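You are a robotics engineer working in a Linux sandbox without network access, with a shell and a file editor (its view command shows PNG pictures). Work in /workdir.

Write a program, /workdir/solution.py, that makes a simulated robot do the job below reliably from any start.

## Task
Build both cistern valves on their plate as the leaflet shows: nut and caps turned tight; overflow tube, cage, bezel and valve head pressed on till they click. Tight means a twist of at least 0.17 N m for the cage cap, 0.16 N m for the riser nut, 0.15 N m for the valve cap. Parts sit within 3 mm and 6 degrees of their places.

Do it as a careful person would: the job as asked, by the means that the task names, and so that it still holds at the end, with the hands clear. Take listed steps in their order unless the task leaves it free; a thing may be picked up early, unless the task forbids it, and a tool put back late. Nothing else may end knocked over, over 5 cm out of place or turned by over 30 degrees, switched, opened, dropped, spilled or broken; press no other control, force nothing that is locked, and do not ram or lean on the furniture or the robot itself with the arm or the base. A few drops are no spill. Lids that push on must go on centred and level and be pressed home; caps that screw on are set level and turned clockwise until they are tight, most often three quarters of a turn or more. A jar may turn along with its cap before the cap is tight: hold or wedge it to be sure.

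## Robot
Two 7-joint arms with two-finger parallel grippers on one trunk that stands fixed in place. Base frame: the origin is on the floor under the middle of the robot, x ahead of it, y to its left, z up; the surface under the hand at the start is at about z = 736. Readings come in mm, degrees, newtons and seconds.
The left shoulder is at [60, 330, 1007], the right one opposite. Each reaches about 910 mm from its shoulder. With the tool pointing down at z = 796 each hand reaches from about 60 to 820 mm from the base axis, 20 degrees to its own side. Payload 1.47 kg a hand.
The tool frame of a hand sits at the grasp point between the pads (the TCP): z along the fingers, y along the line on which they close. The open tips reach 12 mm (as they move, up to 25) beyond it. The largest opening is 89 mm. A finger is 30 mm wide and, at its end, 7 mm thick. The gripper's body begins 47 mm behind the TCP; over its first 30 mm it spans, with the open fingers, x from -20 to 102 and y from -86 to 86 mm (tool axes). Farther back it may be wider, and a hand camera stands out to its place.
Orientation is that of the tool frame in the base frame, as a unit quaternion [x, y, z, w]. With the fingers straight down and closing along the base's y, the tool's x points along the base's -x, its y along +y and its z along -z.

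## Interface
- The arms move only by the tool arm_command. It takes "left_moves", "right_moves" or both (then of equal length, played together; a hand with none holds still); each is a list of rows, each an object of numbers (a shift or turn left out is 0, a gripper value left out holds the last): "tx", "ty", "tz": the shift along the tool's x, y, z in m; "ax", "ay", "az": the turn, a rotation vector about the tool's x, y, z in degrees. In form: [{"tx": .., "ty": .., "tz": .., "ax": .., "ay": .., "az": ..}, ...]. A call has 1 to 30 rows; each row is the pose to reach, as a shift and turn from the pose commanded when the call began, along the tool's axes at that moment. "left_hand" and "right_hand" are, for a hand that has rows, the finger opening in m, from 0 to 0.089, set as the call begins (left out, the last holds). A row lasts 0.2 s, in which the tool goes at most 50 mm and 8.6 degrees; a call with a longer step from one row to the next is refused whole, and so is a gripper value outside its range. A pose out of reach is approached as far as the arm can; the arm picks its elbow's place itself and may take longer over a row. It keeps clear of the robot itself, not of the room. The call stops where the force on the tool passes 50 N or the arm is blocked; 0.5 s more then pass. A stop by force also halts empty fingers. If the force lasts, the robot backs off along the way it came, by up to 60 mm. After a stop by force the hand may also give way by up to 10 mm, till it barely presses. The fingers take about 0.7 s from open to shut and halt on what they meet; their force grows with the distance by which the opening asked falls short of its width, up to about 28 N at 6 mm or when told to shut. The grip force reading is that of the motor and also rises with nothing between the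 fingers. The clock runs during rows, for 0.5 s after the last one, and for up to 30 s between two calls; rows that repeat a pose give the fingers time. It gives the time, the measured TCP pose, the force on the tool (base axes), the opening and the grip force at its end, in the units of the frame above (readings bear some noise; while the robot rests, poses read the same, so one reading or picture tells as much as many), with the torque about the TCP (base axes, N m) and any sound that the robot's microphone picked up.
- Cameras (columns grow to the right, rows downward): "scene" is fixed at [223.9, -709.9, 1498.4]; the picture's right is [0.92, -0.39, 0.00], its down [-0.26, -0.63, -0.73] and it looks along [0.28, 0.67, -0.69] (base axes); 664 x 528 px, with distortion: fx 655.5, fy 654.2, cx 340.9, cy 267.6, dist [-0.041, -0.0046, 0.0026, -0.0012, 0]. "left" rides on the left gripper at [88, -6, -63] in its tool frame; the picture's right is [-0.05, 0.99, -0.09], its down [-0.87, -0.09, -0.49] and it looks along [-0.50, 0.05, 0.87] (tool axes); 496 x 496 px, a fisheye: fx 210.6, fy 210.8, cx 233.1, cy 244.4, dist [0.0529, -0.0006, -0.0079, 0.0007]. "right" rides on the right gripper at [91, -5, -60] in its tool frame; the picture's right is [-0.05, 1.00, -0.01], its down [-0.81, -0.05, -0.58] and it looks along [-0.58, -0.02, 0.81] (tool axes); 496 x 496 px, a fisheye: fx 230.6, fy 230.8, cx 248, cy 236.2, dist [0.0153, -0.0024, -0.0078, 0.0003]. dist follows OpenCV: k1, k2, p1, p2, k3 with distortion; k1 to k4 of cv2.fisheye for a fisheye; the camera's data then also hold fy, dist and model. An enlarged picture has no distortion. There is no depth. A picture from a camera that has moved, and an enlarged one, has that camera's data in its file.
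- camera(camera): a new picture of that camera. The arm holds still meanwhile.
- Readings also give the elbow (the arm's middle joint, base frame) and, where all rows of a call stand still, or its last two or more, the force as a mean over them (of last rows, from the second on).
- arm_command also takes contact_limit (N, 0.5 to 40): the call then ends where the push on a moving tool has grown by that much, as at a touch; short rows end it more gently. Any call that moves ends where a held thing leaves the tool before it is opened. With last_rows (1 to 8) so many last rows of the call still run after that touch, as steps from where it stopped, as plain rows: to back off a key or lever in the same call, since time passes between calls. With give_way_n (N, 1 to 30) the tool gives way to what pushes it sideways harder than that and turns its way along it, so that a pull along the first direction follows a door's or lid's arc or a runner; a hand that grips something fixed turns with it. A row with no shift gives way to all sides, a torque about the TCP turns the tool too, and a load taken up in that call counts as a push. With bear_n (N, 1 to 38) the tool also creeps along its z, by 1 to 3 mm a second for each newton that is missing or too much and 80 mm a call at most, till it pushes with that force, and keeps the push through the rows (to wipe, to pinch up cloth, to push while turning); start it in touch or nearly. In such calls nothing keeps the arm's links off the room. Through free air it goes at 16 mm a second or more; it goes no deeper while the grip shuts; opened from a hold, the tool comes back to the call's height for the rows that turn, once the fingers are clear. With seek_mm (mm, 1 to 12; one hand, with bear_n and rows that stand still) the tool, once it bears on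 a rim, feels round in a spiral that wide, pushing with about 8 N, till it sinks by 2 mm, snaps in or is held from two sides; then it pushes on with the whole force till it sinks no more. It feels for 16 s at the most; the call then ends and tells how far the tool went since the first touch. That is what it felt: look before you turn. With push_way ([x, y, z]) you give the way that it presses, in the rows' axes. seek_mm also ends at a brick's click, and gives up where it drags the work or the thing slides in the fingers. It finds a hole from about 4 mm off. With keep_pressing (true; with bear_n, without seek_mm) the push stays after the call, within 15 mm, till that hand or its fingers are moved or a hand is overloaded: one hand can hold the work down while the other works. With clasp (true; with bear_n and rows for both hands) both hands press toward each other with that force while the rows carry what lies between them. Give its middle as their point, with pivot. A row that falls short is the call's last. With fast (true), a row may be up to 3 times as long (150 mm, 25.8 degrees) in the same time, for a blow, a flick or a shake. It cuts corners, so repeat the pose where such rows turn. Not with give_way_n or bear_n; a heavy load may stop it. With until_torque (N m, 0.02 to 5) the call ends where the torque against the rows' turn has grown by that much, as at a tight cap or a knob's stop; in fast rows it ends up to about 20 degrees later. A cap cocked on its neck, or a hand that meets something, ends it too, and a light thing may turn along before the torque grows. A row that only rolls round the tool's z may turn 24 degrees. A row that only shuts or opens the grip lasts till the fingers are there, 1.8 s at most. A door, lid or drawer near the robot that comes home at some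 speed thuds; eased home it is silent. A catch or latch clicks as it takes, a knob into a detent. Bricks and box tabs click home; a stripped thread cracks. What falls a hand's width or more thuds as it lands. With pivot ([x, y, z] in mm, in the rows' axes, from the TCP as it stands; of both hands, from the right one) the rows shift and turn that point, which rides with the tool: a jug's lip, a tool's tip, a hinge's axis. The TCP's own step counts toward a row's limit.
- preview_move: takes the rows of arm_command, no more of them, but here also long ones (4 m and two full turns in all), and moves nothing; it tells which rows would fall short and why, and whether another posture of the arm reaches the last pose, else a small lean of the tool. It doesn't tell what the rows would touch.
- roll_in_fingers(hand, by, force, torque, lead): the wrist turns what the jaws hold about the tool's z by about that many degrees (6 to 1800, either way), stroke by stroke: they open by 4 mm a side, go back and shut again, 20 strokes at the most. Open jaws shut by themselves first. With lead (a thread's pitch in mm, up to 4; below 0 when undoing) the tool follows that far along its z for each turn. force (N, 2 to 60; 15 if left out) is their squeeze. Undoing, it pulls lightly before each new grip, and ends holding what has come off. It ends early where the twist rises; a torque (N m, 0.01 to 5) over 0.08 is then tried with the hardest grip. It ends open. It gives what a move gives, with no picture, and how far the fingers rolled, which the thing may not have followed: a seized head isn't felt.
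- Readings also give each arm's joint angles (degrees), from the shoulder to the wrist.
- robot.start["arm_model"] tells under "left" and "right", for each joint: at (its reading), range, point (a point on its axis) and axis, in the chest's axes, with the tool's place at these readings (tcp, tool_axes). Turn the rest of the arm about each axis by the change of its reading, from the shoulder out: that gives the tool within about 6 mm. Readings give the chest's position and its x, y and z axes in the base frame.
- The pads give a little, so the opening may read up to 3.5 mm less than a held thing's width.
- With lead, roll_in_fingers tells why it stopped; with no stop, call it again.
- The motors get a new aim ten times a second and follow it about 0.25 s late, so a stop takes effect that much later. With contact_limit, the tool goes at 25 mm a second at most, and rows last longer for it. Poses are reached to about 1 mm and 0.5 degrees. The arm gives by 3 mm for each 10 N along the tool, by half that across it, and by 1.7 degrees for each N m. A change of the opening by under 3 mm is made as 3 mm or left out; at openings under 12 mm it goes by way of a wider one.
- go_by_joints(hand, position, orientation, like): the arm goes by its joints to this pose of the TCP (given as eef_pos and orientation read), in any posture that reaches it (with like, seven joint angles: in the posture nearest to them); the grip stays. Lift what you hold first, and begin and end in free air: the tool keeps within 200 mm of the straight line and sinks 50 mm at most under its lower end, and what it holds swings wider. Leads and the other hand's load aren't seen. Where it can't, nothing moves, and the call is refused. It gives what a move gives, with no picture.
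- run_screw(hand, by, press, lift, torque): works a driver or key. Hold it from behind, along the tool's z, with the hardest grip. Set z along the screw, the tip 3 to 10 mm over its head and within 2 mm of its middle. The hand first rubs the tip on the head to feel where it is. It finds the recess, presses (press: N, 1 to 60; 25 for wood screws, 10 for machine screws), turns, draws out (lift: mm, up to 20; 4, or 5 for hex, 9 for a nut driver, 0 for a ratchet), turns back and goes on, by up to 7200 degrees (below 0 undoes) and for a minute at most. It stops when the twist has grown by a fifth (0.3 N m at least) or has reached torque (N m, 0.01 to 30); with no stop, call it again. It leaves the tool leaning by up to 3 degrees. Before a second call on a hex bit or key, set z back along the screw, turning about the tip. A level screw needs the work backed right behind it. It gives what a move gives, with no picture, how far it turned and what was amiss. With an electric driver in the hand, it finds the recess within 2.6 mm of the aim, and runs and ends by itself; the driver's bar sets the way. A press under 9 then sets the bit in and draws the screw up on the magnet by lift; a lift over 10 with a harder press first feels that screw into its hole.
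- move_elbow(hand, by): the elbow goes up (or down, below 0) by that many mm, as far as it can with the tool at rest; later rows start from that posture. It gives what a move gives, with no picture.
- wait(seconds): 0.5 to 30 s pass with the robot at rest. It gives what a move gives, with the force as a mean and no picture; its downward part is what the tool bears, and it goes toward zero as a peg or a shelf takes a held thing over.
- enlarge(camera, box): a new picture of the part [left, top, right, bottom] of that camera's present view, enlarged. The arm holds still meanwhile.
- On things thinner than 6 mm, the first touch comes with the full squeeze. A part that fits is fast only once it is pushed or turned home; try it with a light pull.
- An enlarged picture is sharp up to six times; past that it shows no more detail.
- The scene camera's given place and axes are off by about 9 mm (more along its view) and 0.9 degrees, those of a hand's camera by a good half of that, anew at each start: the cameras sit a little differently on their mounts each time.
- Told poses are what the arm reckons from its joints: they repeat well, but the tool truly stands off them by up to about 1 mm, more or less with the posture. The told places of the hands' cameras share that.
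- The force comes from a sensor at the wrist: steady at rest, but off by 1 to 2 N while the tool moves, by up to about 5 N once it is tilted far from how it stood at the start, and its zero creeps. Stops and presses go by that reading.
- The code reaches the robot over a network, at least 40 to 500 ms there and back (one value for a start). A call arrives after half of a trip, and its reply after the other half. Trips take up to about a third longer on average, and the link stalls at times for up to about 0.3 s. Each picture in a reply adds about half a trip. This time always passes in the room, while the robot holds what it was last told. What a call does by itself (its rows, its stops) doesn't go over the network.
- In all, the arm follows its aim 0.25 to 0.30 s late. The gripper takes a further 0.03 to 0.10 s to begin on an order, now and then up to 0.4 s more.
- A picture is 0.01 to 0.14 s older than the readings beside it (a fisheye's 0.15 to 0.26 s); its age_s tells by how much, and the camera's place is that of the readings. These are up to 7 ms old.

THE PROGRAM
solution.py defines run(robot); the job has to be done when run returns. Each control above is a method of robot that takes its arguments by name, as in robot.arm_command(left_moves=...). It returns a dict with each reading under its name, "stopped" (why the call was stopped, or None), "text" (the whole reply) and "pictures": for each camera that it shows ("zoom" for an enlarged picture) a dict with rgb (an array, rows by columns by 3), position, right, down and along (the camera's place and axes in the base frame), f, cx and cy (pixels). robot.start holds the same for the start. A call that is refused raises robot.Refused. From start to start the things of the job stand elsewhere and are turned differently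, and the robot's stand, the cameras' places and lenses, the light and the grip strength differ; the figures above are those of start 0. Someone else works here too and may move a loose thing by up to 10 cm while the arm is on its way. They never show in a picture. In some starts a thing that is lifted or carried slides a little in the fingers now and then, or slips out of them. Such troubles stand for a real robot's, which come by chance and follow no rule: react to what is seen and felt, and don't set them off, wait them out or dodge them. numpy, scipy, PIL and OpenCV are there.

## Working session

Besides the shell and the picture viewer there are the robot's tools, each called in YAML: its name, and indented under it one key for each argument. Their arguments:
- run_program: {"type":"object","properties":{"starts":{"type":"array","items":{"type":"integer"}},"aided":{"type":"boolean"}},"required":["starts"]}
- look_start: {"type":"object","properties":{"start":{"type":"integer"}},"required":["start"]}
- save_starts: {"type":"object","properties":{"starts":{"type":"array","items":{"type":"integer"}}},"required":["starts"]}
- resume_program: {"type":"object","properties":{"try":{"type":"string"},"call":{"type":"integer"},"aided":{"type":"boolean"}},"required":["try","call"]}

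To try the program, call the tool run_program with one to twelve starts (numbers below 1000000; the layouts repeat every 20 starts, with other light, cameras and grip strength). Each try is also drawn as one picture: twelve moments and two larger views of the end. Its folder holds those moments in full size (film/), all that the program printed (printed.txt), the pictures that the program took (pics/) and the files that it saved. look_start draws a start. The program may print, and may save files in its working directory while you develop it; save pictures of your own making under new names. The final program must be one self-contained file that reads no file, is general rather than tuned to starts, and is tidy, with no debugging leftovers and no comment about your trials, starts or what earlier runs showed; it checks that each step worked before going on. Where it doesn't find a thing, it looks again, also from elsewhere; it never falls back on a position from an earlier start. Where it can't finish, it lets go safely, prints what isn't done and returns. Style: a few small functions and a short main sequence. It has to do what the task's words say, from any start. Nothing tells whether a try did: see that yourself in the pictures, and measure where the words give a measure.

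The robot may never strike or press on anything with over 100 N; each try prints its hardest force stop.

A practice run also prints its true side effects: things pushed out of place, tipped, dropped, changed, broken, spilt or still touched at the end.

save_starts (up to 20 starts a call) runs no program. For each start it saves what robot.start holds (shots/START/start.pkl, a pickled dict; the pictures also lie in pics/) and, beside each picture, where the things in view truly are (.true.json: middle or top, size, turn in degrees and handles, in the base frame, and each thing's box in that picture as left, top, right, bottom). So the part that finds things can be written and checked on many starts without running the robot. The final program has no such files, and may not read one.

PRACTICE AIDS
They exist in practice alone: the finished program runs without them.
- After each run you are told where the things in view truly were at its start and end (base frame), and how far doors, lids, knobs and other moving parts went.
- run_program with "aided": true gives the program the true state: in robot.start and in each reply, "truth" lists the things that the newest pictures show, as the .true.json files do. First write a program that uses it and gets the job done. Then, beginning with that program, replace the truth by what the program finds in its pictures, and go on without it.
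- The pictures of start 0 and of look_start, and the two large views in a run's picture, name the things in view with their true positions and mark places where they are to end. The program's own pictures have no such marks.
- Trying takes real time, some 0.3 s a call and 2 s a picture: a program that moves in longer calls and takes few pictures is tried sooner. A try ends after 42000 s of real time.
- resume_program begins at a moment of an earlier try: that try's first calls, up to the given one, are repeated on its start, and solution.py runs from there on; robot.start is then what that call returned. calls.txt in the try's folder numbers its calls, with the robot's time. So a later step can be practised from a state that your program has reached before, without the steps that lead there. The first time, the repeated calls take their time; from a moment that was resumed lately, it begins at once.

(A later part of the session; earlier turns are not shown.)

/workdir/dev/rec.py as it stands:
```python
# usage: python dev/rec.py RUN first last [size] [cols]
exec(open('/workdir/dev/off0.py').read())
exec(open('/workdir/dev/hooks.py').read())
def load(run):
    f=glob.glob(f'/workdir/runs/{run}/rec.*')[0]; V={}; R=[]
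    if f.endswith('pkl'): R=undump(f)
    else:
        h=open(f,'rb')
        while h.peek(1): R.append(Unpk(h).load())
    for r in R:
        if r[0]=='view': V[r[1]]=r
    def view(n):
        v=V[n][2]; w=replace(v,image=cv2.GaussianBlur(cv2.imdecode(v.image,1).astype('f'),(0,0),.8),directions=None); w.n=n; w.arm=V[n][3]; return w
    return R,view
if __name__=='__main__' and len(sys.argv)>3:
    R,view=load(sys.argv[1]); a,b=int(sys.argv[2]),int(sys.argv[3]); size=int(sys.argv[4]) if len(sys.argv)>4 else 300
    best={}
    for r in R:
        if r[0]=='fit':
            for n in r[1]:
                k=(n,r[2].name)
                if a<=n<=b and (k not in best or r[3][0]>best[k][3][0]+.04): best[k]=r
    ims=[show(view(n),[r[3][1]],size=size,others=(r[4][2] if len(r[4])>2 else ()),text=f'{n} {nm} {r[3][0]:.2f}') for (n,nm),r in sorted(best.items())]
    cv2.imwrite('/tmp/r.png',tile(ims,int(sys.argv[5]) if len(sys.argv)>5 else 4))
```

```bash
cd /workdir && cat dev/st.sh; dev/st.sh 077_start55 "riser nut" 150 "" 260 | head -150
```

```text
#!/bin/bash
# st.sh RUN "step pattern" [n] [exclude] [width]
awk -v p="^== $2" '/^==/{on=($0~p)} on' /workdir/runs/$1/printed.txt | grep -vE "${4:-fit loc}|^ *$" | sed 's/stopped in row \([0-9]*\) ([a-z]* hand): the \(force on the tool changed\|held thing left\|torque grew\)[^{]*/row\1 \2 /; s/ q \[.*//; s/  */ /g; s/\[ /[/g; s/ \]/]/g; s/, / /g' | head -${3:-40} | cut -c1-${5:-230}
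== riser nut at call 538 887s
 grip right [734.65 -94.25 779.91] [0. 0. 30.74] w 39.9 22
 measure riser nut right 0.79 col 0.6 [-2.27 -2.02 0.59]
 #549 917s arm_ r {'contact_limit': 3} 11 [730.9 -93.8 768.3] F [0.0 -0.2 -0.1] M [0.03 0.03 0.0] w 62.1 0.0 row9 force on the tool changed 
 press #551 [2. 755.01] 60.4:2(1,-0) 60.5:1(-0,-0) drift [2.2 0.1]
 TOUCH riser nut right -0.48 table 0.33
 #555 925s arm_ r {'right_hand': 0.0} 1 [733.1 -92.8 787.8] F [0.1 0.0 -0.3] M [0.0 0.04 0.0] w 39.6 27.9 
 close riser nut 39.9 -0.3
 LOAD riser nut right 0.83 [0.41 0.39 0.37]
 held [-1.16 0.43 39.55] [0.29 -0.49] []
 measure riser pipe right 0.82 [0.05 -0.73 -0.52]
 LOAD riser nut right 0.84 [-0.13 -0.03 -0.26]
 held [-1.19 0.29 39.81] [0.28 -0.57] []
 lower #582 [24.5 108.21 88.2 13.] 110.5<0.4> 109.3<0.4> 109.2<1.2> 108.2<0.3> 107.1<0.2> 106.2<0.2> 104.8<0.7> 104.3<0.4> 89.9<0.7> 89.6<0.6> 88.8<0.9> 88.1<0.6> 86.5<0.1> 86.8<0.1> 85.4<0.3> 84.5<0.1> 24.3<0.8> end [0.43 -0.96]
 put_on riser nut [-0.03 0.68 24.29] low 24.5 rise 108.2
 fit [585] 0.13 riser pipe [611.55 24.71 777.33] ax[-0.01 0.04] s1.021
 after 0.65 col 0.4 [0.31 0.19 11.74] right riser nut hid 0.13
 strokes right [36. 30.21 98.75] 170
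 #596 ['right: row 2 (row 2: the arm is stretched; short by 2.0 mm and 7.0 degrees)'] [43.4 86.3 50.3 24.6 80.6 -80.0 -82.8]
 #597 ['right: row 21 (row 21: the arm is stretched; short by 4.0 mm and 11.0 degrees)'] [8.4 83.1 43.2 24.1 0.3 96.2 -111.1]
 24:-0.00(4,4) 48:0.00(3,2) 72:0.00(6,4) 96:-0.01(5,4) 120:0.02(7,5) 144:-0.04(10,6) #612 ['right: row 3 (row 3: the arm is stretched; short by 4.0 mm and 8.0 degrees)'] [43.2 84.1 43.3 29.1 86.0 -78.8 -78.8]
 168:0.01(11,6) #613 ['right: row 1 (row 1: the arm is stretched; short by 4.0 mm and 2.0 degrees)'] [43.2 84.2 43.3 29.0 86.0 -78.8 -78.8]
 170:0.00(12,6)
 #616 ['right: row 21 (row 21: the arm is stretched; short by 3.0 mm and 8.0 degrees)'] [7.4 84.1 49.5 23.9 -6.3 97.2 -111.2]
 #617 ['right: row 1 (row 1: the arm is stretched; short by 5.0 mm and 0.0 degrees)'] [7.4 84.1 49.5 23.9 -6.3 97.2 -111.1]
 #618 ['right: row 1 (row 1: the arm is stretched; short by 5.0 mm and 0.0 degrees)'] [7.3 84.0 49.5 24.1 -6.3 97.1 -111.1]
 #619 ['right: row 1 (row 1: the arm is stretched; short by 4.0 mm and 0.0 degrees)'] [8.4 84.7 49.1 21.8 -6.0 98.1 -111.3]
 #620 ['right: row 1 (row 1: the arm is stretched; short by 5.0 mm and 0.0 degrees)'] [8.3 84.7 49.0 22.0 -6.0 98.0 -111.3]
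 #621 ['right: row 1 (row 1: the arm is stretched; short by 5.0 mm and 0.0 degrees)'] [8.4 84.5 48.8 22.6 -6.1 97.6 -110.9]
 24:0.03(12,-1) 48:0.12(23,-1) 50:0.07(15,1) 74:0.20(30,-0) 76:0.16(20,3) 78:0.16(19,7) 80:0.17(12,8) 82:0.21(9,8) 84:0.24(8,7) 86:0.25(7,8) 88:0.31(8,7) 90:0.36(7,7)
 #637 1059s arm_ r {} 1 [577.7 -12.7 804.1] F [-0.1 0.6 0.4] M [-0.08 0.05 -0.04] w 0.0 17.8 row1 held thing left 
 fit [644] 0.17 riser pipe [611.36 24.64 777.34] ax[-0.01 0.04] s1.021
 after 0.73 col 0.4 [0.44 0.66 12.67] left riser nut hid 0.17
The riser nut sits too high.
 fit [647] 0.21 riser pipe [611.55 24.78 777.3] ax[-0.01 0.04] s1.021
 after 0.71 col 0.5 [0.18 0.62 12.19] left riser nut hid 0.21
 fit [648] 0.21 riser pipe [611.52 24.74 777.32] ax[-0.01 0.04] s1.021
 after 0.71 col 0.5 [0.18 0.63 12.19] left riser nut hid 0.21
 strokes right [36. 30.21 98.75] 170
 #662 ['right: row 2 (row 2: the arm is stretched; short by 2.0 mm and 7.0 degrees)'] [42.2 83.2 43.8 30.8 86.4 -78.8 -79.0]
 #663 ['right: row 21 (row 21: the arm is stretched; short by 4.0 mm and 11.0 degrees)'] [7.5 83.2 46.0 25.1 -2.2 95.7 -110.6]
 #670 1132s arm_ r {'until_torque': 0.13} 3 [622.6 13.8 807.9] F [-1.5 -1.0 1.0] M [-0.11 0.08 0.05] w 39.6 26.6 row1 torque grew 
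 -3:-0.01(1,-0) -1:0.03(2,3) 1:0.06(1,5) 3:0.04(2,5) 5:0.02(1,6) 7:0.02(2,7) 31:0.03(4,7) 55:-0.00(3,8) 79:0.01(1,8) 103:0.04(1,7) 127:0.08(2,7) 151:0.04(8,7) #682 ['right: row 2 (row 2: the arm is stretched; short by 3.0 mm and 8.0 degrees)'] [44.3 85.3 43.3 
 170:-0.00(6,8)
 #685 ['right: row 21 (row 21: the arm is stretched; short by 4.0 mm and 10.0 degrees)'] [7.1 83.0 47.2 26.1 -3.8 95.1 -110.6]
 #694 ['right: row 2 (row 2: joint 4 at its end (1 is at the shoulder); short by 4.0 mm and 10.0 degrees)'] [19.0 94.7 46.3 -4.5 -2.1 105.3 -107.1]
 #694 1170s arm_ r {'until_torque': 0.13} 3 [621.3 13.3 805.8] F [-0.2 0.4 1.1] M [-0.12 -0.08 0.0] w 39.6 25.8 row3 torque grew 
 2:-0.02(2,0) 4:-0.05(5,1) 6:-0.02(8,3) 8:0.02(14,4) #698 ['right: row 1 (row 1: joint 4 at its end (1 is at the shoulder); short by 4.0 mm and 2.0 degrees)'] [18.7 94.5 46.5 -3.8 -1.9 105.1 -106.7]
 10:0.03(14,4) #699 ['right: row 1 (row 1: joint 4 at its end (1 is at the shoulder); short by 4.0 mm and 2.0 degrees)'] [18.7 94.6 46.5 -3.9 -1.9 105.1 -106.5]
 12:0.01(17,5) #700 ['right: row 1 (row 1: joint 4 at its end (1 is at the shoulder); short by 6.0 mm and 8.0 degrees)'] [19.0 95.0 46.6 -4.9 -1.7 105.2 -105.9]
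 36:0.07(20,6) #701 ['right: row 1 (row 1: joint 4 at its end (1 is at the shoulder); short by 7.0 mm and 8.0 degrees)'] [18.9 95.0 46.6 -4.6 -1.7 105.2 -105.8]
 60:0.07(20,6) #702 ['right: row 1 (row 1: joint 4 at its end (1 is at the shoulder); short by 6.0 mm and 8.0 degrees)'] [18.8 95.0 46.6 -4.6 -1.6 105.1 -105.2]
 84:0.15(22,7) #703 ['right: row 1 (row 1: joint 4 at its end (1 is at the shoulder); short by 3.0 mm and 1.0 degrees)'] [18.2 94.6 46.7 -3.3 -1.5 104.9 -104.9]
 86:0.10(27,8) #704 ['right: row 1 (row 1: joint 4 at its end (1 is at the shoulder); short by 6.0 mm and 8.0 degrees)'] [18.4 94.7 46.7 -3.6 -1.5 104.9 -104.4]
 110:0.11(29,9) 112:0.31(29,10) #706 ['right: row 1 (row 1: joint 4 at its end (1 is at the shoulder); short by 4.0 mm and 1.0 degrees)'] [18.3 95.0 46.9 -3.9 -1.2 104.9 -103.6]
 114:0.29(34,12) #707 ['right: row 1 (row 1: joint 4 at its end (1 is at the shoulder); short by 3.0 mm and 1.0 degrees)'] [18.1 95.0 46.9 -3.6 -1.1 104.8 -102.9]
 116:0.43(39,12)
At the riser nut: row 1 steps farther than a row can; nothing moved.
 #708 1187s arm_ r {'right_hand': 0.056} 1 [638.3 4.3 805.0] F [-1.9 -3.9 1.9] M [-0.14 0.03 0.19] w 56.4 2.4 
 #709 ['right: row 3 (row 3: the arm is stretched; short by 13.0 mm and 7.0 degrees)'] [10.8 80.4 43.4 22.1 -5.0 95.8 -110.3]
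 #710 ['right: row 13 (row 13: the arm is stretched; short by 28.0 mm and 7.0 degrees)'] [-8.2 75.3 25.7 38.8 5.0 68.8 -53.9]
 #710 1193s arm_ r {'right_hand': 0.088} 16 [775.1 -214.0 764.0] F [-2.5 0.6 6.5] M [-0.2 0.01 -0.04] w 86.5 0.1 stopped in row 13 (right hand): the force on the tool passed its limit at 5 
stock 12 level 739.8 scale 1.021 float spacer [440. -20. 749.]; fill float [713. 108. 761.]; full flush float [424. 110. 748.]; centre button [797. 349. 754.]; ring button [487. 356. 751.]; valve head [739. 205. 755.]; valve cage [852. 507. 773.]; cage cap [50
stock 12 level 739.8 scale 1.021 float spacer [440. -20. 749.]; fill float [713. 108. 761.]; full flush float [424. 110. 748.]; centre button [797. 349. 754.]; ring button [487. 356. 751.]; valve head [739. 205. 755.]; valve cage [852. 507. 773.]; cage cap [50
stock 12 level 739.8 scale 1.021 float spacer [440. -20. 749.]; fill float [713. 108. 761.]; full flush float [424. 110. 748.]; centre button [797. 349. 754.]; ring button [487. 356. 751.]; valve head [739. 205. 755.]; valve cage [852. 507. 773.]; cage cap [50
stock 12 level 739.8 scale 1.021 float spacer [440. -20. 749.]; fill float [713. 108. 761.]; full flush float [424. 110. 748.]; centre button [797. 349. 754.]; ring button [487. 356. 751.]; valve head [739. 205. 755.]; valve cage [852. 507. 773.]; cage cap [50
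At the riser nut: the riser nut is nowhere to be seen.
 fit [787] 0.22 riser pipe [611.18 24.95 777.49] ax[-0.01 0.04] s1.021
 after 0.75 col 0.4 [0.33 0.51 12.12] left riser nut hid 0.22
 fit [788] 0.23 riser pipe [611.33 24.99 777.48] ax[-0.01 0.04] s1.021
 after 0.75 col 0.3 [0.3 0.52 12.06] left riser nut hid 0.23
 strokes right [36. 30.21 98.75] 170
 #802 ['right: row 2 (row 2: the arm is stretched; short by 3.0 mm and 6.0 degrees)'] [42.6 86.9 55.1 25.4 75.7 -81.6 -82.2]
 #803 ['right: row 21 (row 21: the arm is stretched; short by 4.0 mm and 10.0 degrees)'] [9.0 83.8 43.2 22.5 0.0 97.0 -111.5]
 #811 1396s arm_ r {'until_torque': 0.13} 3 [623.1 13.5 807.3] F [-0.4 -1.2 1.5] M [-0.13 0.07 0.01] w 40.0 28.0 row2 torque grew 
 -4:-0.02(1,0) -2:0.00(2,3) 0:0.03(4,6) 2:0.04(1,5) 4:0.02(3,7) 6:0.01(2,6) 30:0.07(2,7) 54:0.04(2,6) 78:0.05(3,7) 102:0.02(2,7) 126:0.03(3,7) 150:0.03(5,8) #823 ['right: row 2 (row 2: the arm is stretched; short by 4.0 mm and 8.0 degrees)'] [45.1 86.9 46.1 21
 170:0.06(8,8)
 #826 ['right: row 21 (row 21: the arm is stretched; short by 5.0 mm and 9.0 degrees)'] [9.4 85.4 48.1 20.1 -5.0 98.3 -110.9]
 #828 ['right: row 1 (row 1: the arm is stretched; short by 3.0 mm and 0.0 degrees)'] [7.8 83.9 48.3 24.2 -4.9 96.2 -110.6]
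 24:0.05(6,3) 48:0.02(5,2) 72:0.08(8,2) 96:0.06(14,1) 120:0.02(13,5) #840 1443s arm_ r {'until_torque': np.float64(0.13)} 3 [596.8 27.8 804.6] F [0.6 0.3 -0.2] M [0.05 0.0 0.08] w 39.6 27.5 row3 torque grew 
 139:0.05(1,0) 141:0.06(3,3) 143:0.04(2,6) 145:0.05(1,5) 147:0.04(1,7) 149:0.05(2,7) #846 ['right: row 2 (row 2: the arm is stretched; short by 3.0 mm and 7.0 degrees)'] [43.1 84.2 42.7 30.1 85.3 -78.7 -77.9]
 #846 1451s arm_ r {'until_torque': 0.13} 3 [597.6 32.2 804.4] F [0.8 0.0 0.7] M [0.04 -0.02 0.1] w 39.6 27.8 row3 torque grew 
 155:0.08(1,2) 157:0.07(3,1) 159:0.07(3,0) 161:0.05(4,0) 163:0.01(14,1) #851 ['right: row 1 (row 1: the arm is stretched; short by 4.0 mm and 2.0 degrees)'] [44.2 84.4 39.7 28.6 87.9 -78.0 -77.9]
 165:0.02(15,1) #852 ['right: row 1 (row 1: the arm is stretched; short by 5.0 mm and 4.0 degrees)'] [44.1 84.3 39.6 29.0 87.9 -78.0 -77.4]
 170:0.09(14,1)
 #853 1460s arm_ r {} 1 [597.2 31.5 804.6] F [7.3 6.0 -0.6] M [-0.1 0.07 0.14] w 40.0 28.2 stopped in row 1 (right hand): the force on the tool passed its limit at 52 
 #855 ['right: row 1 (row 1: the arm is stretched; short by 3.0 mm and 6.0 degrees)'] [44.3 83.9 38.1 28.6 90.3 -77.6 -77.9]
 #863 1479s arm_ r {'right_hand': 0.0} 1 [597.9 30.1 805.3] F [0.1 0.1 -0.1] M [0.03 0.02 0.04] w 40.7 0.1 stopped in row 1 (right hand): the force on the tool passed its limit at 53 
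 #864 ['right: row 1 (row 1: the arm is stretched; short by 2.0 mm and 4.0 degrees)'] [44.0 83.9 39.1 28.2 90.2 -77.5 -76.1]
 24:0.05(5,-1) #865 ['right: row 1 (row 1: the arm is stretched; short by 4.0 mm and 8.0 degrees)'] [44.0 83.9 39.1 28.2 90.2 -77.5 -76.1]
 48:0.05(4,-1) #866 ['right: row 1 (row 1: the arm is stretched; short by 3.0 mm and 8.0 degrees)'] [44.0 83.9 39.1 28.2 90.2 -77.5 -76.1]
 72:0.07(4,-1) #867 ['right: row 1 (row 1: the arm is stretched; short by 3.0 mm and 8.0 degrees)'] [44.0 83.9 39.1 28.2 90.2 -77.5 -76.1]
 96:0.07(5,0) #868 ['right: row 1 (row 1: the arm is stretched; short by 3.0 mm and 8.0 degrees)'] [44.0 83.9 39.1 28.2 90.2 -77.5 -76.1]
 120:0.02(5,0) #869 ['right: row 1 (row 1: the arm is stretched; short by 2.0 mm and 8.0 degrees)'] [44.0 83.9 39.1 28.2 90.2 -77.5 -76.1]
 144:-0.00(6,1) #870 ['right: row 1 (row 1: the arm is stretched; short by 2.0 mm and 8.0 degrees)'] [44.0 83.9 39.1 28.2 90.2 -77.5 -76.1]
 168:0.01(6,1) 170:0.01(8,1)
 #872 ['right: row 1 (row 1: the arm is stretched; short by 30.0 mm and 0.0 degrees)'] [43.8 84.0 39.2 27.8 90.5 -77.4 -76.6]
At the riser nut: row 1 steps farther than a row can; nothing moved.
 #874 ['right: row 1 (row 1: the arm is stretched; short by 38.0 mm and 4.0 degrees)'] [43.9 84.1 39.2 27.6 90.4 -77.3 -76.7]
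 #875 ['right: row 1 (row 1: the arm is stretched; short by 5.0 mm and 6.0 degrees)'] [44.3 84.4 39.0 26.9 90.3 -77.8 -76.0]
 #876 1497s arm_ r {'right_hand': 0.088} 1 [582.1 3.4 812.0] F [12.0 27.5 -1.9] M [-0.12 0.13 0.58] w 89.2 3.8 
 #877 1498s arm_ r {} 11 [582.4 2.9 816.5] F [3.9 4.2 -0.5] M [-0.02 0.02 0.04] w 88.3 2.7 stopped in row 2 (right hand): the force on the tool passed its limit at 64 
 #878 untwist right [32.9 58.0 29.2 85.5 69.8 -55.2 -58.8] stopped (right hand): the force on the tool passed its limit at 94 N (the readings are from after the stop); the commanded pose is now the measured one
 fit [883] 0.24 riser pipe [611.51 24.84 777.35] ax[-0.01 0.04] s1.021
 after 0.75 col 0.4 [0.28 0.47 10.4] left riser nut hid 0.24
 fit [884] 0.23 riser pipe [611.49 24.82 777.35] ax[-0.01 0.04] s1.021
 after 0.75 col 0.4 [0.21 0.54 10.28] left riser nut hid 0.23
 strokes right [36. 30.21 98.75] 170
 #887 ['right: row 9 (row 9: joint 6 7 at its end (1 is at the shoulder); short by 26.0 mm and 7.0 degrees)'] [-49.2 50.2 78.5 75.5 144.7 -94.5 -175.4]
 #888 ['right: row 1 (row 1: joint 6 7 at its end (1 is at the shoulder); short by 22.0 mm and 6.0 degrees)'] [-49.7 51.9 80.4 75.6 143.1 -94.7 -175.6]
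 #889 ['right: row 3 (row 3: joint 6 7 at its end (1 is at the shoulder); short by 31.0 mm and 7.0 degrees)'] [-37.2 36.1 55.1 64.4 157.0 -94.6 -175.2]
 #890 untwist right [-0.7 -4.3 -5.7 95.4 -0.4 88.9 0.5] None
 #902 ['right: row 2 (row 2: the arm is stretched; short by 2.0 mm and 7.0 degrees)'] [56.8 83.6 -31.9 23.8 164.1 -65.3 -94.2]
 #903 ['right: row 20 (row 20: the arm is stretched; short by 2.0 mm and 4.0 degrees)'] [22.3 81.4 -31.8 23.4 71.2 105.3 -122.3]
 24:0.04(4,4) 48:0.10(3,4) 72:0.05(3,5) 96:0.05(5,4) 120:-0.03(9,5) 144:0.07(9,5) #918 ['right: row 3 (row 3: the arm is stretched; short by 3.0 mm and 9.0 degrees)'] [56.9 81.5 -24.2 27.8 154.4 -63.9 -90.3]
 168:0.03(8,6) 170:0.07(8,6)
 #922 ['right: row 21 (row 21: the arm is stretched; short by 4.0 mm and 10.0 degrees)'] [21.3 84.1 -36.0 19.0 75.6 107.4 -121.7]
 #930 1607s arm_ r {'until_torque': 0.13} 3 [621.6 14.6 805.6] F [0.3 0.5 1.6] M [-0.12 0.02 0.05] w 40.0 27.3 row2 torque grew 
 -3:0.05(6,4) -1:0.01(3,4) 1:0.01(3,6) 3:-0.04(3,5) 5:0.01(5,8) 7:0.06(1,7) 31:0.02(2,7) 55:0.09(2,7) 79:0.08(5,8) 103:0.09(2,7) 127:0.02(3,8) #941 1623s arm_ r {'until_torque': np.float64(0.13)} 3 [596.0 31.8 804.7] F [1.1 1.6 -0.2] M [0.06 0.0 0.07] w 39.6 2
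 150:0.06(5,3) 152:0.09(5,5) 154:0.06(1,6) 156:0.05(8,3) #945 ['right: row 1 (row 1: the arm is stretched; short by 4.0 mm and 2.0 degrees)'] [56.6 83.5 -27.6 24.1 158.2 -65.2 -91.0]
 158:0.05(5,3) 160:-0.03(6,3) #947 ['right: row 1 (row 1: the arm is stretched; short by 3.0 mm and 5.0 degrees)'] [56.5 83.6 -27.3 24.0 157.9 -65.3 -90.7]
 170:-0.05(6,3)
 #950 ['right: row 21 (row 21: the arm is stretched; short by 3.0 mm and 8.0 degrees)'] [22.5 83.2 -37.9 20.9 77.2 108.1 -123.6]
 #959 ['right: row 2 (row 2: joint 4 at its end (1 is at the shoulder); short by 5.0 mm and 10.0 degrees)'] [13.3 95.2 -30.4 -4.7 75.0 105.9 -108.7]
 #959 1655s arm_ r {'until_torque': 0.13} 3 [618.8 16.6 811.9] F [-0.6 0.1 1.7] M [-0.07 -0.01 0.04] w 39.6 28.0 row3 torque grew 
 0:-0.01(8,4) #960 ['right: row 1 (row 1: joint 4 at its end (1 is at the shoulder); short by 3.0 mm and 2.0 degrees)'] [13.5 94.9 -30.4 -4.2 74.9 106.0 -108.9]
 2:0.02(11,4) #961 ['right: row 1 (row 1: joint 4 at its end (1 is at the shoulder); short by 3.0 mm and 2.0 degrees)'] [13.5 95.0 -30.4 -4.3 74.9 106.0 -108.8]
 4:0.05(14,6) #962 ['right: row 1 (row 1: joint 4 at its end (1 is at the shoulder); short by 4.0 mm and 2.0 degrees)'] [13.8 94.5 -30.3 -3.0 75.0 106.1 -109.1]
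 6:0.04(21,6) #963 ['right: row 1 (row 1: joint 4 at its end (1 is at the shoulder); short by 5.0 mm and 2.0 degrees)'] [13.4 95.0 -30.2 -4.1 75.0 106.0 -108.3]
 8:0.10(18,6) #964 ['right: row 1 (row 1: joint 4 at its end (1 is at the shoulder); short by 4.0 mm and 2.0 degrees)'] [13.3 95.3 -30.1 -4.5 75.1 105.9 -107.7]
 10:0.08(20,7) #965 ['right: row 1 (row 1: joint 4 at its end (1 is at the shoulder); short by 6.0 mm and 8.0 degrees)'] [13.4 95.2 -30.1 -4.2 75.1 105.9 -107.4]
 34:0.15(25,7) #966 ['right: row 1 (row 1: joint 4 at its end (1 is at the shoulder); short by 5.0 mm and 2.0 degrees)'] [13.4 95.1 -30.1 -4.1 75.1 105.9 -107.4]
 36:0.23(22,8) #967 ['right: row 1 (row 1: joint 4 at its end (1 is at the shoulder); short by 5.0 mm and 2.0 degrees)'] [13.5 95.0 -29.9 -3.7 75.1 106.0 -107.4]
 38:0.28(25,7) #968 ['right: row 1 (row 1: joint 4 at its end (1 is at the shoulder); short by 5.0 mm and 2.0 degrees)'] [13.2 95.5 -29.8 -4.6 75.2 105.8 -106.6]
 40:0.33(26,8) #969 ['right: row 1 (row 1: joint 4 at its end (1 is at the shoulder); short by 5.0 mm and 2.0 degrees)'] [13.3 95.2 -29.8 -3.9 75.2 105.9 -106.7]
 42:0.36(27,8) #970 ['right: row 1 (row 1: joint 4 at its end (1 is at the shoulder); short by 5.0 mm and 2.0 degrees)'] [13.2 95.4 -29.7 -4.3 75.2 105.8 -106.2]
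 44:0.49(25,8)
At the riser nut: row 1 steps farther than a row can; nothing moved.
 #971 1670s arm_ r {'right_hand': 0.0556} 1 [619.9 15.8 810.5] F [0.0 0.2 1.0] M [-0.09 -0.02 0.02] w 55.9 0.1 
 #972 ['right: row 1 (row 1: the arm is stretched; short by 10.0 mm and 2.0 degrees)'] [20.9 80.7 -29.2 19.7 69.9 105.6 -116.7]
 #973 ['right: row 1 (row 1: the arm is stretched; short by 26.0 mm and 7.0 degrees)'] [18.3 81.7 -15.7 16.6 57.4 103.9 -114.4]
stock 12 level 739.8 scale 1.021 float spacer [440. -20. 749.]; fill float [713. 108. 761.]; full flush float [424. 110. 748.]; centre button [797. 349. 754.]; ring button [487. 356. 751.]; valve head [739. 205. 755.]; valve cage [852. 507. 773.]; cage cap [50
stock 12 level 739.8 scale 1.021 float spacer [440. -20. 749.]; fill float [713. 108. 761.]; full flush float [424. 110. 748.]; centre button [797. 349. 754.]; ring button [487. 356. 751.]; valve head [739. 205. 755.]; valve cage [852. 507. 773.]; cage cap [50
stock 12 level 739.8 scale 1.021 float spacer [440. -20. 749.]; fill float [713. 108. 761.]; full flush float [424. 110. 748.]; centre button [797. 349. 754.]; ring button [487. 356. 751.]; valve head [739. 205. 755.]; valve cage [852. 507. 773.]; cage cap [50
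stock 12 level 739.8 scale 1.021 float spacer [440. -20. 749.]; fill float [713. 108. 761.]; full flush float [424. 110. 748.]; centre button [797. 349. 754.]; ring button [487. 356. 751.]; valve head [739. 205. 755.]; valve cage [852. 507. 773.]; cage cap [50
At the riser nut: the riser nut is nowhere to be seen.
 fit [1052] 0.24 riser pipe [611.47 24.78 777.35] ax[-0.01 0.04] s1.021
 after 0.74 col 0.4 [0.3 0.63 9.46] left riser nut hid 0.24
 fit [1053] 0.24 riser pipe [611.48 24.75 777.34] ax[-0.01 0.04] s1.021
 after 0.74 col 0.4 [0.28 0.66 9.26] left riser nut hid 0.24
```

```bash
cd /workdir && cat src/5_work.py; cat dev/hooks.py
```

```text
# ---------------------------------------------------------------- getting about

LOOKOUTS = [(420, 140), (680, 140), (680, 440), (400, 440)]


def clear_heights(arm, bench, hands):
    """How high each pose has to be for the hand and its load to clear everything, also what is moved meanwhile."""
    points = bench.obstacles()
    tree, loose = cKDTree(points), [(body.middle, body.skin[:, 2].max()) for body in bench.loose.values()]
    for hand in hands:
        floor = max([bench.level + 15] + [top for middle, top in loose if norm((middle - hand.at) * FLAT) < 230])
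        while True:
            load = arm.held.moved(hand.at, hand.axes).skin if arm.held else hand.at[None]
            if min(hand.lowest - floor, load[:, 2].min() - floor, arm.gap(hand, points), tree.query(load)[0].min() - 16) > 14:
                break
            hand = hand.moved(6 * UP)
        yield hand.at[2]


def travel(arm, bench, goal, stay_high=False):
    """Goes up, across and down to the goal; a part is carried slowly, and no higher than it has to be."""
    way = max(norm((goal.at - arm.hand.at) * FLAT), 3 * norm(arm.attitude(goal) - arm.attitude(arm.hand)))
    hands = arm.between(arm.hand, goal, np.linspace(0, 1, int(way / 20) + 2))
    hands[1:-1] = [hand.moved((min(arm.hand.at[2], goal.at[2]) - hand.at[2]) * UP) for hand in hands[1:-1]]
    heights, order = np.array(list(clear_heights(arm, bench, hands))), np.arange(len(hands))
    heights = (heights - 25 * bool(arm.held) * np.maximum(abs(order - order[:, None]) - 1, 0)).max(1)
    hands = [hand.moved((height - hand.at[2]) * UP) for hand, height in zip(hands, heights)]
    if arm.follow(arm.path(*hands) if arm.held else arm.path(hands[0], hands[-1]), None if arm.held else goal.width):
        raise Trouble(f"the {arm.name} arm was stopped on its way")
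    arm.untwist(bench.level + 380)
    arm.go(hands[-1] if stay_high else goal)


def make_way(arms, worker, bench):
    """Takes every arm but the working one out to its side."""
    for arm in arms:
        rest = Hand(np.array([420, 550 * arm.side, bench.level + 260]), pointing_down(30 * arm.side), OPEN)
        if arm is not worker and norm(arm.hand.at - rest.at) > 20:
            travel(arm, bench, rest)


def overview(arm, bench, x, y):
    axes = pointing_down(0, 22)
    travel(arm, bench, Hand(np.array([x, y, bench.level + 430]) - axes @ arm.eye, axes, OPEN))
    return arm.overview(bench.level)


# ---------------------------------------------------------------- getting ready

def find_seat(arm, bench):
    """The flush valve's seat, roughly."""
    for x, y in LOOKOUTS:
        view = overview(arm, bench, x, y * arm.side)
        places = grid(np.arange(-100, 301, 100) + x, np.arange(-250, 251, 100) + y * arm.side, [bench.level + PLATE_HEIGHT])
        score, seat = max((search(Body("seat", place, UP, scale), [view], around(50, 0, 2))
                           for place in places for scale in (0.96, 1.02, 1.08)), key=first)
        if score > 0.52:
            return seat
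    raise Trouble("the plate was not found")


def calibrate(arm, bench, outlet):
    """Views the seat's dark outlet from several poses, to learn how the camera sits and the kit's size."""
    arm.mount[:] = 0
    rows, sides = [], []
    roll = -1 if arm.attitude(arm.hand)[2] < 0 else 1
    for angle, *offset in ((80, 0, 0, 380), (80, 90, 60, 230), (80, -20, -70, 230), (0, 40, 0, 230),
                           (-80, -20, 70, 230), (-80, 90, -60, 230), (-80, 120, 0, 380)):
        axes = pointing_down(bearing(outlet.foot - arm.shoulder) + roll * angle)
        arm.go(Hand(outlet.foot + axes @ (np.array(offset) * [1, 1, -1] - arm.eye), axes, OPEN))
        view = arm.look(outlet, 25)
        ray = frame(outlet.foot - view.eye, view.axes[:, 0])
        seen = search(outlet, [view], around(20, 0, 1.5))[1]
        match, seen = fit(search(seen, [view], around(3, 11) * [1, 1, 5] @ ray.T)[1], [view], (20, 20, 20))
        if match > 0.74:
            way, weigh = seen.foot - view.eye, (ray * [1, 1, 0.3]).T
            rows.append(weigh @ np.c_[view.axes, np.radians(np.cross(view.axes.T, way)).T, way, -np.eye(3, 2)])
            sides.append(weigh @ (outlet.foot - seen.foot))
    if len(rows) < 5:
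        raise Trouble(f"the {arm.name} camera does not show the seat clearly")
    found = np.linalg.lstsq(np.vstack(rows), np.concatenate(sides), rcond=None)[0]
    print('  resid',abs(np.vstack(rows)@found-np.concatenate(sides)).max())
    arm.mount[:] = found[:6]
    return replace(outlet, foot=outlet.foot + np.r_[found[7:], 0], scale=outlet.scale * (1 + found[6]))


def find_inlet(arm, outlet):
    guess = Body("inlet", outlet.foot + 124.6 * outlet.scale * heading(-90), UP, outlet.scale)
    view = arm.look(guess, 70)
    match, inlet = fit(search(guess, [view], around(70, 0, 2))[1], [view], (3, 3, 0))
    if match < 0.3:
        raise Trouble("the inlet was not found")
    arm.white = view.tint(np.linspace(inlet.foot, outlet.foot, 30)[10:16])
    return inlet


def feel_table(arm, bench):
    """Touches the table at a free spot, to tie the arm's heights to those that its camera sees."""
    room = cKDTree(bench.obstacles()[:, :2]).query(bench.spots[:, :2])[0]
    spot = bench.spots[np.argmax(np.minimum(room, 75) - 0.1 * norm(bench.spots[:, :2] - [480, 300 * arm.side]))]
    hand = Hand(spot + fingertip(0) * UP, pointing_down(bearing(spot - arm.shoulder)), 0)
    travel(arm, bench, hand.moved(70 * UP))
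    arm.rezero(-arm.touch(hand, 26))


def get_ready(arms, bench):
    """Finds the plate, calibrates both cameras on it and looks the whole table over."""
    make_way(arms, arms[0], bench)
    outlet = replace(find_seat(arms[0], bench), name="outlet")
    views = []
    for arm in arms:
        make_way(arms, arm, bench)
        seen = calibrate(arm, bench, outlet)
        outlet = replace(outlet, scale=(outlet.scale + seen.scale) / 2) if views else seen
        arm.rezero(outlet.foot - seen.foot)
        bench.fitted = {"outlet": outlet, "seat": replace(outlet, name="seat"), "inlet": find_inlet(arm, outlet)}
        bench.level, bench.scale = outlet.foot[2] - PLATE_HEIGHT * outlet.scale, outlet.scale
        views += [overview(arm, bench, x, y * arm.side) for x, y in LOOKOUTS]
    bench.take_stock(views, [step.name for step in LEAFLET])
    for arm in arms:
        make_way(arms, arm, bench)
        feel_table(arm, bench)


def look_for(arms, bench, name, near):
    """Looks the table over for a part that isn't where it was, beginning near its last place."""
    if not bench.loose.pop(name, None):
        bench.fallen.add(name)
    places = [(arm, x, y * arm.side) for arm in arms for x, y in LOOKOUTS]
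    views = []
    for arm, x, y in sorted(places, key=lambda place: norm(near[:2] - place[1:] - [60, 0])):
        make_way(arms, arm, bench)
        views.append(overview(arm, bench, x, y))
        if len(views) % 2 == 0:
            bench.take_stock(views, [name], 0.33 if len(views) < len(places) else 0.12)
        if name in bench.loose:
            return
    raise Trouble(f"the {name} is nowhere to be seen")

# ======================= dev hooks
import pickle, time, traceback, io, sys
np.set_printoptions(precision=2,suppress=True,linewidth=200)
class Spy:
    def __init__(s,robot,n=0): s.r=robot; s.start=robot.start; s.Refused=robot.Refused; s.n=n; s.clock=0; s.loud=s.quiet=False
    def __getattr__(s,name):
        f=getattr(s.r,name)
        def call(**kw):
            r=f(**kw); s.n+=1; s.clock=r.get('clock',s.clock); s.last=r
            if name=='go_by_joints': print('  #%d untwist'%s.n,kw['hand'],r[kw['hand']+'_joint angles'],r['stopped'])
            if 'out of reach' in r.get('text',''): print('  #%d'%s.n,[l[:5]+l[57:] for l in r['text'].split('\n') if 'out of reach' in l],r['left_joint angles' if 'left_moves' in kw else 'right_joint angles'])
            if name in('arm_command','roll_in_fingers','wait') and (r['stopped'] or r.get('heard') or not s.quiet and not any(f.name in('screw','release') for f in traceback.extract_stack())):
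                a=kw.get('hand') or ('left' if 'left_moves' in kw else 'right' if 'right_moves' in kw else s.a); s.a=a
                o={k:(round(v,4) if isinstance(v,float) else v) for k,v in kw.items() if not k.endswith('_moves') and k not in('pivot','push_way')}
                extra={k:v for k,v in r.items() if not k.startswith(('left','right','chest','stopped')) and k not in('text','pictures','clock','truth','stops so far')}
                if extra or s.loud or (o and 'contact_limit' not in o and len(kw.get(a+'_moves',[]))<2) or r['stopped'] or 'sound' in r['text']:
                    extra={k:v for k,v in r.items() if not k.startswith(('left','right','chest')) and k not in('text','pictures','clock','truth','stops so far') and not k.startswith('stopped')}
                    print(f'  #{s.n} {s.clock:.0f}s',name[:4],a[0],o,len(kw.get(a+'_moves',[])),r[a+'_eef_pos'],'F',r[a+'_force'],'M',r[a+'_moment'],'w',r[a+'_grip_width'],r[a+'_grip_force'],(r['stopped'] or '')[:75],extra or '')
            return r
        return call
class Rec:
    def append(s,o):
        with open('rec.seq','ab') as h: Pk(h).dump(o)
REC=Rec(); CLS={c.__name__:c for c in (Body,Hand,View,Bench,Step,Stencil)}
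class Pk(pickle.Pickler):
    def persistent_id(s,o): return o.__name__ if isinstance(o,type) and o.__name__ in CLS else None
class Unpk(pickle.Unpickler):
    def persistent_load(s,n): return CLS[n]
def dump(o,f):
    with open(f,'wb') as h: Pk(h).dump(o)
def undump(f): return Unpk(open(f,'rb')).load()
def bs(b): return f'{b.name} {b.foot} ax{np.degrees(b.axis[:2]) if b.upright else b.axis} s{b.scale:.3f}'
def wrapf(owner,name,after):
    g=owner if isinstance(owner,dict) else None
    f=g[name] if g else getattr(owner,name)
    def w(*a,**k):
        r=f(*a,**k); after(r,*a,**k); return r
    if g: g[name]=w
    else: setattr(owner,name,w)
def _enl(v,arm,*a):
    v.n=arm.robot.n; REC.append(('view',v.n,replace(v,image=cv2.imencode('.png',arm.robot.last['pictures']['zoom']['rgb'])[1]),arm.name,arm.robot.last.get('truth')))
def _ov(v,arm,level): v.n=-arm.robot.n; REC.append(('mosaic',v.n,level))
def _fit(r,body,views,*a,**k):
    if all(v.n>0 for v in views):
        REC.append(('fit',[v.n for v in views],body,r,a,k))
        if sys._getframe(2).f_code.co_name not in('locate','measure'): print('  fit',[v.n for v in views],f'{r[0]:.2f}',bs(r[1]))
def _stock(r,bench,views,*a,**k):
    REC.append(('stock',[v.n for v in views],dict(bench.__dict__,loose=dict(bench.loose),fitted=dict(bench.fitted))))
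    print('stock',len(bench.loose),'level %.1f scale %.3f'%(bench.level,bench.scale),'; '.join(f'{b.name} {b.middle.round()}' for b in bench.loose.values()))
def hook():
    G=globals()
    wrapf(Arm,'enlarge',_enl); wrapf(Arm,'overview',_ov); wrapf(G,'fit',_fit); wrapf(Bench,'take_stock',_stock)
    _p=Arm.press
    def press(arm,*a):
        z=[]; f=arm.follow
        def fo(*a,**k):
            r=f(*a,**k); z.append('%.1f:%.0f(%.0f,%.0f)%s'%(arm.hand.at[2]%100,arm.force[2],*((arm.strain-S)@O)[:2],arm.reply.get('heard',''))); REC.append(('press',arm.robot.n,arm.name,p,a,(arm.aim.at-arm.hand.at)@O,(arm.hand.at-p)@O,(arm.force-F)@O,(arm.strain-S)@O)); return r
        arm.follow=fo; p=arm.hand.at; S=arm.strain; F=arm.force; O=frame(UP,p-arm.shoulder)
        try: return _p(arm,*a)
        finally: del arm.follow; print('  press #%d'%arm.robot.n,np.array(a),' '.join(z),'drift',(arm.hand.at-p)[:2])
    Arm.press=press
    _l=lower
    def low(arm,hand,*a):
        z=[]; f=arm.follow; F=arm.force
        def fo(*a,**k):
            r=f(*a,**k); e=arm.hand.at-hand.at; z.append('%.1f<%.1f>%.0f(%.0f)'%(e[2],norm(e[:2]),(arm.force-F)[2],norm((arm.force-F)[:2]))); return r
        arm.follow=fo
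        try: return _l(arm,hand,*a)
        finally: del arm.follow; print('  lower #%d'%arm.robot.n,np.array(a),' '.join(z).replace('-0(','0(').replace('0(0)',''),'end',((arm.hand.at-hand.at)@hand.axes)[:2])
    G['lower']=low
    wrapf(G,'locate',lambda r,b,vs,*a:(REC.append(('locate',[v.n for v in vs],b,r,a)),print('  fit loc',[v.n for v in vs],'%.2f'%r[0],bs(r[1]),r[1].foot-b.foot)))
    wrapf(G,'calibrate',lambda r,arm,*a:print('cal',arm.name,arm.mount,bs(r)))
    wrapf(G,'inspect',lambda r,arm,bench,step,*a:tru(arm.robot,bench,step.name))
    wrapf(G,'choose_spot',lambda r,arm,*a:print(' spot',r.at,arm.attitude(r)))
    wrapf(Arm,'seek',lambda r,arm:print('  seek',r,arm.hand.at))
    wrapf(G,'feel_table',lambda r,arm,b:print('datum',arm.name,arm.datum,arm.hand.at))
    wrapf(G,'choose_grip',lambda r,arms,*a:print(' grip',r[0].name,r[1].at,r[0].attitude(r[1]),'w %.1f'%r[1].width,r[2]))
    wrapf(G,'sees_load',lambda r,arm,*a:print('  held',arm.held.foot,np.degrees(arm.held.axis[:2]),[((arm.load.middle-x['centre']).round(1).tolist(),x.get('tilt')) for x in arm.robot.last.get('truth') or [] if x['name']==arm.held.name],'q',arm.reply[arm.name+'_joint angles']))
def save(robot,arms,bench,tag):
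    dump((robot.n,[{k:v for k,v in a.__dict__.items() if k not in('robot','reply')} for a in arms],bench),f'state{robot.n}.pkl')
    print(f'== {tag} at call {robot.n}, {robot.clock:.0f}s',flush=True)
def begin(robot,state=None):
    hook(); robot=Spy(robot)
    if state is None:
        arms,bench=[Arm(robot,'left'),Arm(robot,'right')],Bench(); get_ready(arms,bench)
    else:
        robot.n,ds,bench=undump(state); arms=[]; bench.hands=[]; bench.__dict__={**Bench().__dict__,**bench.__dict__}
        r=robot.start if 'left_eef_pos' in robot.start and 'right_eef_pos' in robot.start else None
        if r is None: robot.a='left'; r=robot.wait(seconds=.5)
        for d in ds:
            a=Arm.__new__(Arm); a.__dict__.update(d); a.robot=robot; a.read(r); arms.append(a)
    return robot,arms,bench

def tru(robot,bench,name):
    for x in robot.last.get('truth') or []:
        if x['name']==name: print(' TRUE',name,x['centre'],'yaw',x.get('yaw'),'tilt',x.get('tilt'),'levels',(np.array(x['foot_top_z'])-bench.level)/bench.scale-10)
```

```bash
cd /workdir && ls runs/077_start55 | head -30; sed -n '594,600p' runs/077_start55/calls.txt | cut -c1-600; grep -rh "out of reach" runs/*/printed.txt | head -5 | cut -c1-700; cat dev/state.py
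```

```text
calls.txt
film
film.png
pics
printed.txt
rec.seq
solution.py
state128.pkl
state226.pkl
state301.pkl
state363.pkl
state429.pkl
state486.pkl
state538.pkl
594 989.7 s arm_command
595 991.3 s arm_command
596 992.8 s arm_command
597 998.3 s arm_command
598 999.6 s arm_command
599 1001.0 s arm_command
600 1002.2 s arm_command
TEXT None ["right hand out of reach, approached as far as the arm can: row 10 (row 10: the arm can't take that pose from this posture; short by 1.0 mm and 4.0 degrees)", "right joints allow a turn about the tool's z of: [360.0, -280.0]"]
right hand out of reach, approached as far as the arm can: row 1 (row 1: joint 1 at its end (1 is at the shoulder); short by 3.0 mm and 3.0 degrees)
left hand out of reach, approached as far as the arm can: row 1 (row 1: the arm would meet the other arm; short by 24.0 mm and 0.0 degrees)
exec(open('/workdir/dev/rec.py').read())
import sys
def state(run,n):
    n,ds,bench=undump(f'/workdir/runs/{run}/state{n}.pkl'); arms=[]; bench.__dict__={**Bench().__dict__,**bench.__dict__}
    for d in ds:
        a=Arm.__new__(Arm); a.__dict__.update(d); a.reply={a.name+'_joint angles':[0]*7}; arms.append(a)
    return arms,bench
```

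```bash
cd /workdir && grep -h "stretched\|at its end\|short by" runs/07[2-7]*/printed.txt | grep -v "^$" | sed 's/.*\(#[0-9]* \[.*\)/\1/' | wc -l; for r in runs/07[2-7]*; do if [ $r != runs/077_start55 ]; then grep -H "short by" $r/printed.txt | sed 's/printed.txt:.*\(#[0-9]* \[.*\)/\1/' | cut -c1-220; fi; done
```

```text
85
runs/072_start43/#739 ['right: row 5 (row 5: joint 6, 7 at its end (1 is at the shoulder); short by 22.0 mm and 1.0 degrees)'] [31.1, 31.9, 15.9, 53.9, 171.6, -95.1, -175.7]
runs/072_start49/#720 ['right: row 4 (row 4: joint 5, 6, 7 at its end (1 is at the shoulder); short by 12.0 mm and 0.0 degrees)'] [32.0, 35.6, 9.7, 50.0, 174.4, -94.6, -175.1]
runs/077_start47/#896 ['right: row 5 (row 5: joint 5, 6, 7 at its end (1 is at the shoulder); short by 20.0 mm and 1.0 degrees)'] [16.2, 30.7, 11.5, 55.3, 174.0, -94.7, -175.6]
runs/077_start49/#819 ['right: row 20 (row 20: the arm is stretched; short by 1.0 mm and 4.0 degrees)'] [20.0, 81.2, -6.7, 27.5, -137.1, -89.4, 60.7]
runs/077_start49/#928 ['right: row 4 (row 4: joint 6, 7 at its end (1 is at the shoulder); short by 10.0 mm and 0.0 degrees)'] [44.6, 36.0, -19.3, 50.3, -168.6, -95.1, 175.3]
runs/077_start51/#703 ['right: row 9 (row 9: the arm is stretched; short by 2.0 mm and 4.0 degrees)'] [24.2, 66.4, 8.0, 24.0, 155.0, -84.8, -138.8]
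runs/077_start51/#704 ['right: row 6 (row 6: joint 5, 6, 7 at its end (1 is at the shoulder); short by 27.0 mm and 4.0 degrees)'] [16.6, 32.3, 5.3, 52.0, 175.1, -94.5, -174.4]
runs/077_start54/#708 ['right: row 1 (row 1: joint 6 at its end (1 is at the shoulder); short by 1.0 mm and 4.0 degrees)'] [4.1, 79.9, 4.3, 31.8, -154.9, -95.9, 45.6]
runs/077_start54/#718 ['right: row 2 (row 2: joint 5, 6 at its end (1 is at the shoulder); short by 21.0 mm and 0.0 degrees)'] [-5.8, 65.7, 32.4, 44.0, -174.8, -94.7, 61.2]
runs/077_start54/#719 ['right: row 12 (row 12: joint 5, 6 at its end (1 is at the shoulder); short by 8.0 mm and 4.0 degrees)'] [7.4, 36.5, 11.8, 54.3, -175.1, -94.9, 142.0]
```

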